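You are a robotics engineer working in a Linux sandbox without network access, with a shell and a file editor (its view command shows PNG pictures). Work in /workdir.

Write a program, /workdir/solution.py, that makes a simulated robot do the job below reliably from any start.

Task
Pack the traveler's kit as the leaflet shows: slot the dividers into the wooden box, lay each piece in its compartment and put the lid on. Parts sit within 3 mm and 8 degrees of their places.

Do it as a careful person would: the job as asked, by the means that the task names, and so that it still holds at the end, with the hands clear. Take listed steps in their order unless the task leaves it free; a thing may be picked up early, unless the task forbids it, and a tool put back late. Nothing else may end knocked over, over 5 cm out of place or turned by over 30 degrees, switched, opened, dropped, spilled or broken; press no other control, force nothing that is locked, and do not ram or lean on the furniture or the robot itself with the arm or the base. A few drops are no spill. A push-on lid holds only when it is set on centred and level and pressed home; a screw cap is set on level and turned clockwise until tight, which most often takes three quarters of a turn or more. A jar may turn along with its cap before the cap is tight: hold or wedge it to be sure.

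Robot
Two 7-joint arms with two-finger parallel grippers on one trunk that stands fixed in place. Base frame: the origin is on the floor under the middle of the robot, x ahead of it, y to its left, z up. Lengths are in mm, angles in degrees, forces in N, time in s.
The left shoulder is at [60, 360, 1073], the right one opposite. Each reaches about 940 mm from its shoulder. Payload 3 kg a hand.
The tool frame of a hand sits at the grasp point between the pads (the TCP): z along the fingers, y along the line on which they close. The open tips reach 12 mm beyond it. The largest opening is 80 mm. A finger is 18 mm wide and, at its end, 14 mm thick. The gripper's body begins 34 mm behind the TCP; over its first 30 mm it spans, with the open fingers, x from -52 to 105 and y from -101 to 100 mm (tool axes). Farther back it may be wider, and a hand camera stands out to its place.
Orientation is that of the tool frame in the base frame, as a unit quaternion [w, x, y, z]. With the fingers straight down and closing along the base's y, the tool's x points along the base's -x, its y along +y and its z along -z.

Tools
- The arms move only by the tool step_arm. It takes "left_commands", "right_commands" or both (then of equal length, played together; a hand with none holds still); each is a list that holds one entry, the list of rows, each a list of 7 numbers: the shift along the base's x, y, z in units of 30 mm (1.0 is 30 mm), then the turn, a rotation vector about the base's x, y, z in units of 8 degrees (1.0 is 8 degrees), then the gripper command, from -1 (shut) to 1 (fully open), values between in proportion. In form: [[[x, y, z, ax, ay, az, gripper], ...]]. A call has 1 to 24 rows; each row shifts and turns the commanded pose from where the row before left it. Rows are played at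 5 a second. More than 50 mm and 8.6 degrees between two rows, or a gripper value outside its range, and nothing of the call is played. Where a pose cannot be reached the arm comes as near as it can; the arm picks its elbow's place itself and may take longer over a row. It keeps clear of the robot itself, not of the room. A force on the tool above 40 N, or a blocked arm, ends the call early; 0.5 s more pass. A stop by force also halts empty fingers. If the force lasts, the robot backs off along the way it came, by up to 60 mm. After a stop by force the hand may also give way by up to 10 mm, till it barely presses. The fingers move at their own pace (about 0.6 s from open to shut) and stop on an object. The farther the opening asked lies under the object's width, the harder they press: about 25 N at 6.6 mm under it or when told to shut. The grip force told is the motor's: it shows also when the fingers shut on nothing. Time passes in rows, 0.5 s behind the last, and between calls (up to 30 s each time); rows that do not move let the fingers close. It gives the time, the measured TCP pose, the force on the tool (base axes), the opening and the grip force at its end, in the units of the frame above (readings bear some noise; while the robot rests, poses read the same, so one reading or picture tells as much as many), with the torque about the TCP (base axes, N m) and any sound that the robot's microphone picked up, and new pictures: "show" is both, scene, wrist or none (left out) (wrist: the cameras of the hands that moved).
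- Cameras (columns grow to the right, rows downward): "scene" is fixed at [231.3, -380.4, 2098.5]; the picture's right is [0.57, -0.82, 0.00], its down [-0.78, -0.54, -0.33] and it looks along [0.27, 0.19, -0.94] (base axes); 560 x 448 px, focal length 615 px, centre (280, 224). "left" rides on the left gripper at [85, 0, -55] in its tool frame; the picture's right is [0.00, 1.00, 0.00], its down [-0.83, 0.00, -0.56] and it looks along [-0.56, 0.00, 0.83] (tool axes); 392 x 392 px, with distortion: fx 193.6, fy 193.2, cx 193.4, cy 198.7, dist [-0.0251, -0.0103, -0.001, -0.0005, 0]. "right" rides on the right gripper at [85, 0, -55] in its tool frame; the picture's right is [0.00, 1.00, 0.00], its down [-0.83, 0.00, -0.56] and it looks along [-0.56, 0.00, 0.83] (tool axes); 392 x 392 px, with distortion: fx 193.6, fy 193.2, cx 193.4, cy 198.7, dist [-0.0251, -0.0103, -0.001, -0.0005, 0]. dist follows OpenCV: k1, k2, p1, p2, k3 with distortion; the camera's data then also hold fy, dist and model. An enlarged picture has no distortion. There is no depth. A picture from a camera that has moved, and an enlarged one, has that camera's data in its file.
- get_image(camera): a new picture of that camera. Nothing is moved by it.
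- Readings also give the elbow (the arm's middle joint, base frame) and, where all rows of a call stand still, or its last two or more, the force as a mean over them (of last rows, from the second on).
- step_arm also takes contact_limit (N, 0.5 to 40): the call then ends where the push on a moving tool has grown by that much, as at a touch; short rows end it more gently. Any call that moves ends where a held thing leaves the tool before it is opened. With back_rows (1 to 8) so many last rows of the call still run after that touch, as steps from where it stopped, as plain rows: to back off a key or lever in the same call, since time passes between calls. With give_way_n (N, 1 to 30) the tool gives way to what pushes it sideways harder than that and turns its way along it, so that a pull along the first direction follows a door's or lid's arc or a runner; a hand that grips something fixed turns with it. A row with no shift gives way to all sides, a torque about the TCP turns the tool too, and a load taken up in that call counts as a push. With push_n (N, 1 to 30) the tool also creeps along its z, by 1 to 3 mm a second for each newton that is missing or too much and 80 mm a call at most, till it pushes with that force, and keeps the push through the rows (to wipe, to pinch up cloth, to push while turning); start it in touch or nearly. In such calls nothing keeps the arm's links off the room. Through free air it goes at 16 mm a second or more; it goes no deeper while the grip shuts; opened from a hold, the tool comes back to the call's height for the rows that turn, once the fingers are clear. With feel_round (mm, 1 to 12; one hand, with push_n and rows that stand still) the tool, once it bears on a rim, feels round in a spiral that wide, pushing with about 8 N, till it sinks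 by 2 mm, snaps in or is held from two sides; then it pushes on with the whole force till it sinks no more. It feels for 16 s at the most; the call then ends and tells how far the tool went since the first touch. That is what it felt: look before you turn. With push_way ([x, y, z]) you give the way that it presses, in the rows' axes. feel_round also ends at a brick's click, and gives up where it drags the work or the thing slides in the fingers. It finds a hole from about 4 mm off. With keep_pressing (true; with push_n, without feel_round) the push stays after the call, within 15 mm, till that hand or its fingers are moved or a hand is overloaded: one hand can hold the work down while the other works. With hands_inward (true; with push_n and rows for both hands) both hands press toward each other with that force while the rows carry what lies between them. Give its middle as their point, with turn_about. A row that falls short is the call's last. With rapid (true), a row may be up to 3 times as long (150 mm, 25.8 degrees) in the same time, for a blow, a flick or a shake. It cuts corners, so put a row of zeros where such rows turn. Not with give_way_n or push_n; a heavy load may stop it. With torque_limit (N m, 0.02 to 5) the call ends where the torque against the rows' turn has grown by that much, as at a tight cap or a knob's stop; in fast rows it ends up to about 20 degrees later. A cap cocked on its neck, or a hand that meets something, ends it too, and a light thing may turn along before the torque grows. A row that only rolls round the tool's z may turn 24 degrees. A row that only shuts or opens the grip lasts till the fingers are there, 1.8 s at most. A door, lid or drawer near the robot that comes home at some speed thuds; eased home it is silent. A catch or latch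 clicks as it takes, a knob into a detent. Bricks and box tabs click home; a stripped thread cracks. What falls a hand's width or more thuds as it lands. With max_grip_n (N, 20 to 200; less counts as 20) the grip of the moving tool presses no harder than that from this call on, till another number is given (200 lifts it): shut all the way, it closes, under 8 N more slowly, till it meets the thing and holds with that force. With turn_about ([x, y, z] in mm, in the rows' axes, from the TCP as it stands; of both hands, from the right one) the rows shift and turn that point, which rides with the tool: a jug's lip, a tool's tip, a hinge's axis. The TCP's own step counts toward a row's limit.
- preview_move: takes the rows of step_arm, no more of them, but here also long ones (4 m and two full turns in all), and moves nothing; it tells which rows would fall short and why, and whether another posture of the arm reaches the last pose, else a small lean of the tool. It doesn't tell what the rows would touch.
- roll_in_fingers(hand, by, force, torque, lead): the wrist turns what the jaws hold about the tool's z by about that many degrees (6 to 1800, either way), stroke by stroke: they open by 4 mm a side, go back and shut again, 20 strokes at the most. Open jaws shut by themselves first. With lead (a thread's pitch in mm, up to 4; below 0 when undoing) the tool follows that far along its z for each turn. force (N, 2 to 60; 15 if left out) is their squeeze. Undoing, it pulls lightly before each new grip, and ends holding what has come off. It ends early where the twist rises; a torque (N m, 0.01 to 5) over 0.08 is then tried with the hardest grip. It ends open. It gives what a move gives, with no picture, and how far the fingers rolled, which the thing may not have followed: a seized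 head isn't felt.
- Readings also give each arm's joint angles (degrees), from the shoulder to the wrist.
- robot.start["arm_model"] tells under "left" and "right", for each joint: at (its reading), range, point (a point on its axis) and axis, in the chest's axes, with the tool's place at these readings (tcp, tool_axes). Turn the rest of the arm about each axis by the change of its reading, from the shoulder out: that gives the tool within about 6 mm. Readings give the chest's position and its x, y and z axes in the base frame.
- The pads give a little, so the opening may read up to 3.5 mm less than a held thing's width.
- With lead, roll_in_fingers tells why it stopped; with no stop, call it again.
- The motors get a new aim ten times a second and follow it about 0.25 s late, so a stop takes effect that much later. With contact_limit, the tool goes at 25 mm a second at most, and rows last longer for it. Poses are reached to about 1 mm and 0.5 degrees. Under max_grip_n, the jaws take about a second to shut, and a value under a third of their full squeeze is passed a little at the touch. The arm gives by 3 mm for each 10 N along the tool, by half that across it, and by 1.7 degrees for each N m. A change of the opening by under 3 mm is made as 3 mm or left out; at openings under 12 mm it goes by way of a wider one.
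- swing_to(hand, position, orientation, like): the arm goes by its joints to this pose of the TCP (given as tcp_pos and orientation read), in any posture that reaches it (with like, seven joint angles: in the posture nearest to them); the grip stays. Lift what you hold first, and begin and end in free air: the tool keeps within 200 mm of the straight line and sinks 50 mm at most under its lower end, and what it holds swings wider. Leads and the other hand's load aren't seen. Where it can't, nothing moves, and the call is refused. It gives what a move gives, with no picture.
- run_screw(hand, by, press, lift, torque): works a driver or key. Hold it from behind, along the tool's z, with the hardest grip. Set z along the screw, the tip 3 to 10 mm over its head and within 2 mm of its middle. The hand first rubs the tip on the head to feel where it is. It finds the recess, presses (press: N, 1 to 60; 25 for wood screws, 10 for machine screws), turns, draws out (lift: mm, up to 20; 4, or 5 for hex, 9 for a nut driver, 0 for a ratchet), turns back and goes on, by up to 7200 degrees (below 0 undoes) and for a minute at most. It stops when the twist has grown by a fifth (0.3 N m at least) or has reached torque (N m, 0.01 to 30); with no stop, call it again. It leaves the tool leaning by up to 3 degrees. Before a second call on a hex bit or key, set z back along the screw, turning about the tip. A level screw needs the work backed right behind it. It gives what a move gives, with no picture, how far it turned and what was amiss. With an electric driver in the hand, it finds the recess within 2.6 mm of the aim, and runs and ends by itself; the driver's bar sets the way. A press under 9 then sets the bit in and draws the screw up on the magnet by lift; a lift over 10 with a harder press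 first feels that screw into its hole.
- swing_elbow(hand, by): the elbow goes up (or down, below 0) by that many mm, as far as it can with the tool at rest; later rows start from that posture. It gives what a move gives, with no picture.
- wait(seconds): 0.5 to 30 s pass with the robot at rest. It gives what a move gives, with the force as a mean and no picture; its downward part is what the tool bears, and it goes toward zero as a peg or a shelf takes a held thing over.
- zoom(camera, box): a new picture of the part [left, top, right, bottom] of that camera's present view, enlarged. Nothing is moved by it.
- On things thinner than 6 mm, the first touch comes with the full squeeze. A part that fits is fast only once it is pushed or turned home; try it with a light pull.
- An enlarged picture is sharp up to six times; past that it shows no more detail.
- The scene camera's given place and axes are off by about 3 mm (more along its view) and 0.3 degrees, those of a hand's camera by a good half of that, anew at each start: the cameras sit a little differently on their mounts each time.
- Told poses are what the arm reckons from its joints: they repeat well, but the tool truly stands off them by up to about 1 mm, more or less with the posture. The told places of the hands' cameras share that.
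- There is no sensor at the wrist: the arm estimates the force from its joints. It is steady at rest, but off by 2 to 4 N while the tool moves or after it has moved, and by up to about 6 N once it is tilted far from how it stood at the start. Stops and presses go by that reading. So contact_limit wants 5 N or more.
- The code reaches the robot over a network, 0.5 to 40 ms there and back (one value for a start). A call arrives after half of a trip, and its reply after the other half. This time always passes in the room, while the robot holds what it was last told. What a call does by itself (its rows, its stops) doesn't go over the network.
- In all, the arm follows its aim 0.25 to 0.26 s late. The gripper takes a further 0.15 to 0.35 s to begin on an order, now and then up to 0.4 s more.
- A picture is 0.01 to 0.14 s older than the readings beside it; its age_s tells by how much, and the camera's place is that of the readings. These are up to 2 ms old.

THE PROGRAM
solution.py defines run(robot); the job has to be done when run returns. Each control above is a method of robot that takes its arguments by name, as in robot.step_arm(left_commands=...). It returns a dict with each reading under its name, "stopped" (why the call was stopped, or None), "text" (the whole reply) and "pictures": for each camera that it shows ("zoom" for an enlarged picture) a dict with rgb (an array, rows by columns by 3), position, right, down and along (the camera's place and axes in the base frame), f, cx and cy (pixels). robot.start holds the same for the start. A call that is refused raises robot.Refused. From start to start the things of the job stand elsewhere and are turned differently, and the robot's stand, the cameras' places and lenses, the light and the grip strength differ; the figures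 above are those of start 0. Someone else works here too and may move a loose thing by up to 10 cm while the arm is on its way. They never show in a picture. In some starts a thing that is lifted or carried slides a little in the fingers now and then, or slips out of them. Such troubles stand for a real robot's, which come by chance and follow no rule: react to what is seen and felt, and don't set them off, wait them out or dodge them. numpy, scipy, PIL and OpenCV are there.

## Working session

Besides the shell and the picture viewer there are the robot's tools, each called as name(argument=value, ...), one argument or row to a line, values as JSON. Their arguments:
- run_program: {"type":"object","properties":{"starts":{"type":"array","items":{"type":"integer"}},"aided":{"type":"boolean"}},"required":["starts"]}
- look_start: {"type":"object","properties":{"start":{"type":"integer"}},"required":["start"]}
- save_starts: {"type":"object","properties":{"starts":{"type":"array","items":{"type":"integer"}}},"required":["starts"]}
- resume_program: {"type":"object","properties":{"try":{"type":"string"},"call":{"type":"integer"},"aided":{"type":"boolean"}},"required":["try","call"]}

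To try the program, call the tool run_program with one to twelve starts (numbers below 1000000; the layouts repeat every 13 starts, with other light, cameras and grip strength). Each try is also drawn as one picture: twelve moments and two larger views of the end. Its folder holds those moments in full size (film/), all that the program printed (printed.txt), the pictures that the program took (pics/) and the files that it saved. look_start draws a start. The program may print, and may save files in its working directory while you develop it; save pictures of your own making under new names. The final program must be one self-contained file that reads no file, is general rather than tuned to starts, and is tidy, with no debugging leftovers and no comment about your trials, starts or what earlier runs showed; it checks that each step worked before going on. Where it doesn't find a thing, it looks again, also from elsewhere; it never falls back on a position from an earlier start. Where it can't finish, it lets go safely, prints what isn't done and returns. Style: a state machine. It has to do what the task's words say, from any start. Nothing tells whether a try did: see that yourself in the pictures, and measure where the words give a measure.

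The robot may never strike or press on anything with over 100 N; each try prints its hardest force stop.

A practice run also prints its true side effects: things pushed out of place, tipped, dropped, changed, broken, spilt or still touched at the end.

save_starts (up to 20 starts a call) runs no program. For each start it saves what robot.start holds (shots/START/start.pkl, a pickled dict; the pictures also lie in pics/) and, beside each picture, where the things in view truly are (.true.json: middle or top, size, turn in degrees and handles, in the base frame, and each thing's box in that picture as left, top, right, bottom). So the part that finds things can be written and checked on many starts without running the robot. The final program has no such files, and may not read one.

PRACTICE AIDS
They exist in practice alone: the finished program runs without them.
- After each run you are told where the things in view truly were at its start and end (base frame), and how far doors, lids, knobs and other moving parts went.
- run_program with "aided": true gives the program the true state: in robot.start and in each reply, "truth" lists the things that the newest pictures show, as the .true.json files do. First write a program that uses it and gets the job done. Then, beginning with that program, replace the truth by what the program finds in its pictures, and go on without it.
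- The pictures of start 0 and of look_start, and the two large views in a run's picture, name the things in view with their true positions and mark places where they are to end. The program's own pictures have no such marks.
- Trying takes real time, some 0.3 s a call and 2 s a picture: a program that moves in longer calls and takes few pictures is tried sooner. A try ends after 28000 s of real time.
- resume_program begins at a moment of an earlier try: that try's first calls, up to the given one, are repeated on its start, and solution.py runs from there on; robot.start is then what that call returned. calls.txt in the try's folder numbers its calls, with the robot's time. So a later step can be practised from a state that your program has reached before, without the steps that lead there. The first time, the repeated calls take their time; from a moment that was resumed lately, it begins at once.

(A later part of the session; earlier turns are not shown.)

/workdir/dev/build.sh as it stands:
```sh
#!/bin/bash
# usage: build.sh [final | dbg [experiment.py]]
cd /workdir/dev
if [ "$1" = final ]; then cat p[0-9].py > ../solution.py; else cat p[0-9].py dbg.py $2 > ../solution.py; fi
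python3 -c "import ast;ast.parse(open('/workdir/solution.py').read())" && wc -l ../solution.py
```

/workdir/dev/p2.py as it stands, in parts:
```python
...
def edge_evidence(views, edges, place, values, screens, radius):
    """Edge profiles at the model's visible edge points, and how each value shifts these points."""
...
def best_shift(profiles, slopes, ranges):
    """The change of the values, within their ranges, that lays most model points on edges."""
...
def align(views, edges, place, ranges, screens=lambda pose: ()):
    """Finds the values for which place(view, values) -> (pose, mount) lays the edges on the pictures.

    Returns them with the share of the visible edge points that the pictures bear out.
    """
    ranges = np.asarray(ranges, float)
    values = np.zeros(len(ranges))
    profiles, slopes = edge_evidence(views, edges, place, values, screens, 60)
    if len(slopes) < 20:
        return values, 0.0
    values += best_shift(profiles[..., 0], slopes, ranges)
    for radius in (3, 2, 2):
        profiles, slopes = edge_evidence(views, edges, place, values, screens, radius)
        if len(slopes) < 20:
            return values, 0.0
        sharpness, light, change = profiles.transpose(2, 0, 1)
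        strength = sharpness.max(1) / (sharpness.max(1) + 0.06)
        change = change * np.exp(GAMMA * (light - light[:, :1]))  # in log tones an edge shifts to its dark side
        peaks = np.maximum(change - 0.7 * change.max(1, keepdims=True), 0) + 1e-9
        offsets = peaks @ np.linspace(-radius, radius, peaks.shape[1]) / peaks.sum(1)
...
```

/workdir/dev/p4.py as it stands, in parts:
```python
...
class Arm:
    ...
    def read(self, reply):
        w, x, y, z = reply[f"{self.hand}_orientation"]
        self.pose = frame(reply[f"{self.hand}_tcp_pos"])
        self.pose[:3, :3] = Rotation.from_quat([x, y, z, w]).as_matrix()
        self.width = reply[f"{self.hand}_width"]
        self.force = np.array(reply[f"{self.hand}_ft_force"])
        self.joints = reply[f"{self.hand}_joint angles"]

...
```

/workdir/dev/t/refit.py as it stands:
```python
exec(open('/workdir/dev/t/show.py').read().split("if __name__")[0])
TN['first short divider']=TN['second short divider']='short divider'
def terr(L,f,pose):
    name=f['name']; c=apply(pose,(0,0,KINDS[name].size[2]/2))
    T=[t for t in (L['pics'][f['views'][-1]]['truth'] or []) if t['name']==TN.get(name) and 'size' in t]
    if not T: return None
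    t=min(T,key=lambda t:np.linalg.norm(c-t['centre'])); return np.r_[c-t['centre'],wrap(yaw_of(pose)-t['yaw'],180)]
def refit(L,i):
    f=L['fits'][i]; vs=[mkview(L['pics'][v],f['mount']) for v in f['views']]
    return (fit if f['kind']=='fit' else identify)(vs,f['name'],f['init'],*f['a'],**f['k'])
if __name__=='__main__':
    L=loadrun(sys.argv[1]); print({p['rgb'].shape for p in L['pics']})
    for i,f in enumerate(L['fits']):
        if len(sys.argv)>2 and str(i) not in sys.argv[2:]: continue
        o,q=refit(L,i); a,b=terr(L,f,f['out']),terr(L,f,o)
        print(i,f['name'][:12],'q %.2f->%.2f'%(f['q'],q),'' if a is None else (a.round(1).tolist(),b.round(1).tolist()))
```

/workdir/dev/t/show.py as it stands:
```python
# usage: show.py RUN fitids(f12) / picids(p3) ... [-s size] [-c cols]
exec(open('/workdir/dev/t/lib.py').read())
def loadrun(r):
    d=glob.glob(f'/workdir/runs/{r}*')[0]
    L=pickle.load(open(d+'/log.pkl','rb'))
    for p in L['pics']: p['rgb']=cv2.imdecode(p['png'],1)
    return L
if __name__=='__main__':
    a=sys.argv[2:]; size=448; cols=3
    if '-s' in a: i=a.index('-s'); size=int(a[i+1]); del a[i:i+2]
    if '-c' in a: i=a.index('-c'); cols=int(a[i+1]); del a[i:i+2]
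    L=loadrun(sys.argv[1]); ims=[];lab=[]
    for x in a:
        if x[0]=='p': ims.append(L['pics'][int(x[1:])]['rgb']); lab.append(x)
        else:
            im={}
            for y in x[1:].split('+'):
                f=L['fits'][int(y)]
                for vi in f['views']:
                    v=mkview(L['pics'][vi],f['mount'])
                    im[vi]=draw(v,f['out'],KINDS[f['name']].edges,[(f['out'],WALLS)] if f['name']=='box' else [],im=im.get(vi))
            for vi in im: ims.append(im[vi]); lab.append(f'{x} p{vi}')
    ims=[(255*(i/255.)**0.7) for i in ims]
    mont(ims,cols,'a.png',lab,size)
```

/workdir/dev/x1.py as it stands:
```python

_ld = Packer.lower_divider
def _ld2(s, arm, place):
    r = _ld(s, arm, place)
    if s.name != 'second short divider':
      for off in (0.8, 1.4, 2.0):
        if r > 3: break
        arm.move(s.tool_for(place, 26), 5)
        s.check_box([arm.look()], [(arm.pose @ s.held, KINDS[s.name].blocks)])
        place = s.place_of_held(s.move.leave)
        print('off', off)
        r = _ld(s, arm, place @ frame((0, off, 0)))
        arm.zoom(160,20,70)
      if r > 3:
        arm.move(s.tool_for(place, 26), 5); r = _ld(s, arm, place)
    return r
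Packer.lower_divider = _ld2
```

View /workdir/view/a.png

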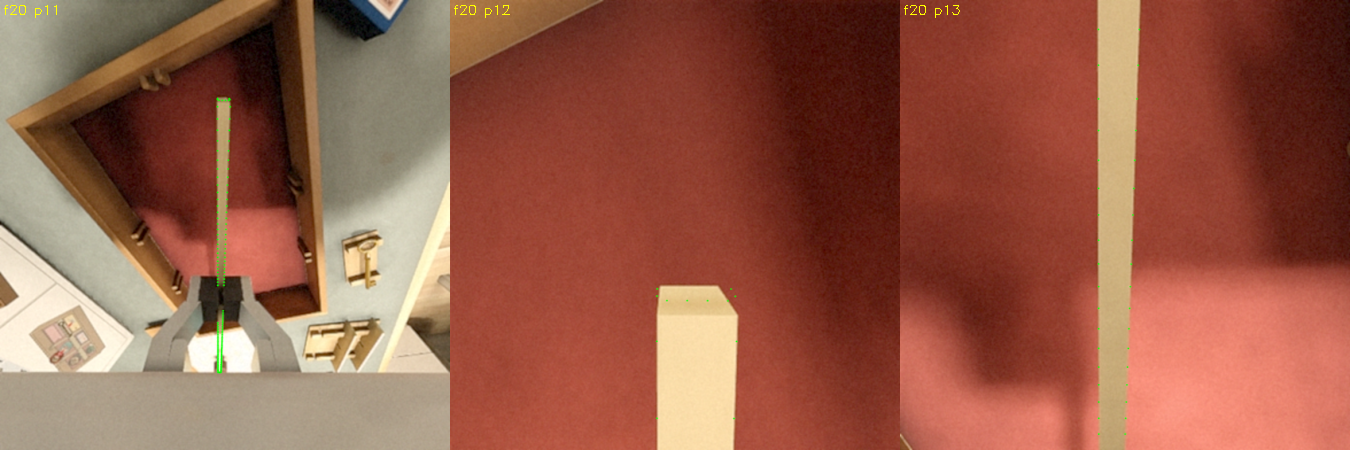

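```bash
cd /workdir; python3 - <<'E'
s=open('dev/p2.py').read()
old=s[s.index("    profiles, slopes = edge_evidence(views, edges, place, values, screens, 60)"):s.index("    for radius in (3, 2, 2):")]
new='''    for radius, share in ((60, 1.0), (24, 0.25)):
        profiles, slopes = edge_evidence(views, edges, place, values, screens, radius)
        if len(slopes) < 20:
            return values, 0.0
        values += best_shift(profiles[..., 0], slopes, share * ranges)
'''
s=s.replace(old,new)
open('dev/p2.py','w').write(s)
E
python3 dev/t/refit.py 011 18 19 20; python3 dev/t/refit.py 010 20 22 28;  dev/build.sh dbg x1.py
```

```text
{(392, 392, 3)}
18 long divider q 0.98->0.98 ([0.0, -0.9, 0.0, -0.1], [0.0, -0.9, 0.0, -0.1])
19 box q 0.86->0.86 ([0.2, -1.1, 0.1, 0.1], [0.2, -1.1, 0.1, 0.1])
20 long divider q 0.32->0.97 ([-0.0, -1.3, -0.4, 0.0], [-0.2, -1.8, -0.3, 0.1])
{(392, 392, 3)}
20 long divider q 0.69->0.77 ([0.4, -3.9, 4.0, -0.2], [0.2, -4.1, 1.4, -0.2])
22 long divider q 0.52->0.76 ([0.7, -1.0, 2.0, -0.1], [0.4, -1.0, -1.1, -0.0])
28 first short  q 0.84->0.97 ([-0.8, -1.5, 4.9, -0.1], [-0.8, -1.4, 1.7, -0.0])
1477 ../solution.py
```

run_program(
  starts=[0],
  aided=true,
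)

```text
start 0: the program ran to its end; ended at 226 s after 178 calls; force stops 0; side effects: none; picture: runs/012_start0/film.png
truly, at the start (base frame, mm): keepsake box middle [772.0, -143.0, 760.0], turned -89.0 degrees; long divider middle [668.0, 153.0, 755.0], turned -99.0 degrees; short divider middle [601.0, 164.0, 755.0], turned -99.0 degrees; short divider middle [634.0, 158.0, 755.0], turned -99.0 degrees; bee seal tin middle [771.0, -343.0, 748.0], turned 51.0 degrees; tree seal tin middle [694.0, -400.0, 748.0], turned 107.0 degrees; teal washi tape middle [836.0, -382.0, 747.0], turned -91.0 degrees; postage stamp box middle [629.0, -236.0, 748.0], turned -45.0 degrees; pink ticket bundle middle [592.0, -390.0, 748.0], turned 144.0 degrees; manila tag bundle middle [644.0, -482.0, 747.0], turned 40.0 degrees; red washi tape middle [806.0, -471.0, 747.0], turned -8.0 degrees; little brass key middle [615.0, -28.0, 753.0], turned -84.0 degrees; keepsake box lid middle [825.0, 128.0, 756.0], turned -89.0 degrees; divider rest middle [634.0, 158.0, 746.0], turned -99.0 degrees; key rest middle [613.0, -27.0, 745.0], turned -84.0 degrees; teal box left front ear middle [607.0, 387.0, 741.0], turned to -0.0 degrees (shut 90.0, open 0.0)
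truly, at the end (base frame, mm): keepsake box middle [742.0, -118.0, 760.0], turned -89.0 degrees; long divider middle [742.0, -118.0, 756.0], turned -89.0 degrees; short divider middle [741.0, -73.0, 756.0], turned -179.0 degrees; short divider middle [743.0, -142.0, 756.0], turned -179.0 degrees; bee seal tin middle [774.0, -39.0, 753.0], turned -84.0 degrees; tree seal tin middle [791.0, -389.0, 748.0], turned 110.0 degrees; teal washi tape middle [836.0, -382.0, 747.0], turned -91.0 degrees; postage stamp box middle [629.0, -236.0, 748.0], turned -45.0 degrees; pink ticket bundle middle [592.0, -390.0, 748.0], turned 144.0 degrees; manila tag bundle middle [644.0, -482.0, 747.0], turned 40.0 degrees; red washi tape middle [806.0, -471.0, 747.0], turned -8.0 degrees; little brass key middle [615.0, -28.0, 753.0], turned -84.0 degrees; keepsake box lid middle [825.0, 128.0, 756.0], turned -89.0 degrees; teal box left front ear middle [607.0, 387.0, 741.0], turned to -0.0 degrees (shut 90.0, open 0.0); teal box left side middle [606.0, 489.0, 741.0], turned to 0.0 degrees (shut 90.0, open 0.0); teal box left back ear middle [607.0, 590.0, 741.0], turned to 0.0 degrees (shut 90.0, open 0.0)
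truly, parts that move: teal box left front ear turns from 90 (shut) to 0 (open) degrees: -0 at the start, -0 to -0 on the way, -0 at the end; teal box left side turns from 90 (shut) to 0 (open) degrees: 0 at the start, 0 to 0 on the way, 0 at the end; teal box left back ear turns from 90 (shut) to 0 (open) degrees: 0 at the start, 0 to 0 on the way, 0 at the end; teal box inner wall turns from 90 (shut) to 0 (open) degrees: -0 at the start, -0 to -0 on the way, -0 at the end
21]] short 1.0
off 1.4
long d ends [[-0.55, 25.08], [-0.65, 25.41]] short 22.5
long d ends [[-0.04, 25.58], [-0.15, 25.91]] short 1.1
long divider off [-0.4  0.4  0.1] -0.2 1.0
first  ends [[0.54, 24.98], [0.88, 25.13]] short 1.0
off 0.8
first  ends [[-0.21, 26.89], [-0.16, 26.24]] short 1.0
off 1.4
first  ends [[0.3, 26.19], [0.2, 25.54]] short 1.0
off 2.0
first  ends [[0.27, 26.09], [0.22, 25.44]] short 21.9
first  ends [[-0.58, 26.39], [-0.64, 25.74]] short 1.0
first short divider off [-0.2 -0.   0. ] -0.1 1.0
second ends [[-0.72, 25.82], [-0.53, 25.6]] short 1.1
second short divider off [-0.3  0.2  0.9] 0.1 1.0
bee tin off [ 1.  -0.5  1. ] 4.4 0.61
! 226 the tree tin is not where it was
", line 1455, in run
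    try: (globals().get('experiment') or _run)(_Spy(robot))
         ~~~~~~~~~~~~~~~~~~~~~~~~~~~~~~~~~~~~~^^^^^^^^^^^^^
  File "solution.py", line 1368, in run
    state = state()
  File "solution.py", line 1446, in g
    try: return f(s)
                ~^^^
  File "solution.py", line 1282, in lay
    arm = self.take(name, move)
  File "solution.py", line 1154, in take
    raise Setback(f"the {name} is not where it was")
<run_path>.Setback: the tree tin is not where it was

pics 51 cpu 14
```

```bash
cd /workdir; grep '>>' runs/012_start0/log.txt | head -8; sed -n '/STATE lay bee/,/SETBACK/p' runs/012_start0/log.txt | cut -c1-165 | sed 's/ q \[.*\]//'
```

```text
  81.1 >> long d ends [[-0.26, 24.98], [-0.51, 25.31]] short 1.3
  83.0 >> off 0.8
  87.2 >> long d ends [[-0.07, 24.88], [-0.17, 25.21]] short 1.0
  89.1 >> off 1.4
  91.6 >> long d ends [[-0.55, 25.08], [-0.65, 25.41]] short 22.5
  96.3 >> long d ends [[-0.04, 25.58], [-0.15, 25.91]] short 1.1
  99.5 >> long divider off [-0.4  0.4  0.1] -0.2 1.0
 126.7 >> first  ends [[0.54, 24.98], [0.88, 25.13]] short 1.0
 186.4 STATE lay bee tin
 188.4 #148 step_ r n1 [810.0, -344.3, 879.8] yaw 1.1 lean 0.1 w 50.2 F [0.2, -1.0, 0.7]   
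 192.0 #149 step_ r n15 [771.7, -344.9, 880.1] yaw 95.8 lean 0.2 w 50.2 F [-0.3, -1.2, -0.9]   
 192.9 #150 step_ r n2 [771.4, -345.0, 828.1] yaw 95.6 lean 0.3 w 50.2 F [-0.9, 0.3, 0.9]   
 192.9   fit44 bee tin v[44] q0.66 [ 770.9 -342.8  740. ] 50.6/0.0 moved [1.3 1.3 0. ] 0.0 err [-0.1  0.2  0. ] -0.4 tilt 0
 194.3 #152 step_ r n4 [771.3, -343.5, 776.9] yaw 95.7 lean 0.3 w 50.2 F [-0.1, -0.3, 0.2]   
 196.0 #153 step_ r n6 [771.3, -343.2, 758.9] yaw 95.7 lean 0.3 w 50.2 F [-1.0, -0.9, 0.7] {'contact_limit': 10}  
 197.6 #154 step_ r n1 [771.2, -343.2, 758.7] yaw 95.7 lean 0.3 w 39.0 F [-1.2, -0.7, 0.6]   
 199.0 #155 step_ r n4 [771.3, -343.2, 827.4] yaw 95.6 lean 0.1 w 39.0 F [-1.2, -1.3, -1.4]   
 203.9 #156 step_ r n22 [773.6, -40.2, 827.2] yaw -43.6 lean 0.1 w 38.6 F [-1.5, -0.9, 0.3]   
 203.9   fit45 box v[45] q0.81 [ 741.2 -119.7  740.7] -88.8/0.0 moved [-0.2  0.3  0.7] -0.1 err [ 0.2 -0.7  0.7] 0.2 tilt 0
 203.9   fit46 bee tin v[46] q0.54 [772.9 -40.8 809.8] -83.8/1.0 moved [ 0.4 -1.3  1.3] 4.8 err [ 0.1 -0.7  1.8] -3.8 tilt 0
 205.0 #159 step_ r n2 [775.0, -39.4, 816.3] yaw -48.7 lean 0.1 w 38.6 F [-1.2, -1.1, -0.6]   
 208.3 #160 step_ r n14 [775.1, -39.5, 773.7] yaw -48.7 lean 0.1 w 38.6 F [-0.4, 0.0, -0.1] {'contact_limit': 6}  
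 209.9 #161 step_ r n3 [775.1, -39.5, 773.8] yaw -48.5 lean 0.1 w 41.4 F [-0.8, -0.4, 0.3]   
 211.3 #162 step_ r n4 [774.9, -39.1, 798.9] yaw -48.6 lean 0.1 w 41.4 F [-0.7, -0.1, -0.4]   
 211.3 STATE verify bee tin
 212.4 #163 step_ r n3 [774.6, -39.1, 842.9] yaw -48.6 lean 0.3 w 59.5 F [0.2, -0.4, -0.4]   
 212.4   fit47 box v[47] q0.83 [ 741.9 -119.   740.4] -88.9/0.0 moved [-0.7  0.7  0.4] -0.1 err [-0.1 -1.   0.4] 0.1 tilt 0
 212.4   fit48 bee tin v[48] q0.61 [774.5 -39.8 746.4] -84.5/0.0 moved [ 1.  -0.5  1. ] 4.4 err [ 0.5 -0.8  1.4] -0.5 tilt 0
 212.4 >> bee tin off [ 1.  -0.5  1. ] 4.4 0.61
 212.4 STATE choose bee tin
 213.6 #166 step_ r n2 [774.6, -39.9, 879.0] yaw -48.6 lean 0.3 w 59.5 F [-1.0, -0.7, 0.0]   
 214.4 #167 swing r n0 [774.5, -39.6, 879.5] yaw -48.6 lean 0.3 w 59.5 F [-0.9, -1.4, -0.8] {'by': 120}  
 216.9 #168 step_ r n10 [739.0, -354.2, 880.1] yaw -4.0 lean 0.2 w 59.5 F [-0.7, 1.1, 1.1]   
 217.9 #169 step_ r n2 [739.2, -404.7, 879.6] yaw -3.9 lean 0.3 w 59.5 F [-0.3, -0.7, 1.4]   
 217.9   ident49 tree tin v[49] q0.58 [ 693.4 -400.7  740. ] 105.0/0.0 moved [-0.8  1.7  0. ] 105.0 err [-0.6 -0.7  0. ] -2.0 tilt 0
 217.9 STATE lay tree tin
 220.2 #171 step_ r n2 [739.5, -354.1, 879.4] yaw -4.0 lean 0.2 w 49.6 F [0.5, -1.2, -0.1]   
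 221.8 #172 step_ r n5 [693.3, -354.6, 879.3] yaw -30.1 lean 0.2 w 49.6 F [-1.4, -1.2, 0.6]   
 222.7 #173 swing r n0 [693.3, -354.2, 879.2] yaw -30.0 lean 0.2 w 49.6 F [-0.5, -0.3, 0.6] {'by': 120}  
 223.6 #174 step_ r n2 [693.4, -400.7, 879.2] yaw -29.9 lean 0.1 w 49.6 F [-0.6, 1.1, 0.2]   
 224.4 #175 swing r n0 [693.5, -401.2, 879.3] yaw -30.0 lean 0.3 w 49.6 F [-0.6, 0.1, -0.1] {'by': 120}  
 225.3 #176 step_ r n2 [693.8, -401.5, 828.2] yaw -30.0 lean 0.3 w 49.6 F [-1.6, -1.0, 0.4]   
 226.5 #177 swing r n0 [693.3, -401.5, 827.9] yaw -30.0 lean 0.3 w 49.6 F [0.0, -1.1, -0.2] {'by': 120}  
 226.5   fit50 tree tin v[50] q0.01 [ 695.3 -398.6  740. ] 105.0/0.0 moved [ 1.5 -2.4  0. ] -0.0 err [-95.7  -9.6   0. ] -5.0 tilt 0
 226.5 SETBACK the tree tin is not where it was
```

```bash
cd /workdir; grep -n 'ident.*bee' runs/012_start0/log.txt | cut -c1-160; python3 dev/t/show.py 012 f43 f44 f46 f48 f49 -s 500
```

```text
184: 186.4   ident43 bee tin v[43] q0.81 [ 771.1 -344.6  740. ] 50.6/0.0 moved [-2.   0.9  0. ] 50.6 err [ 0.1 -1.6  0. ] -0.4 tilt 0
```

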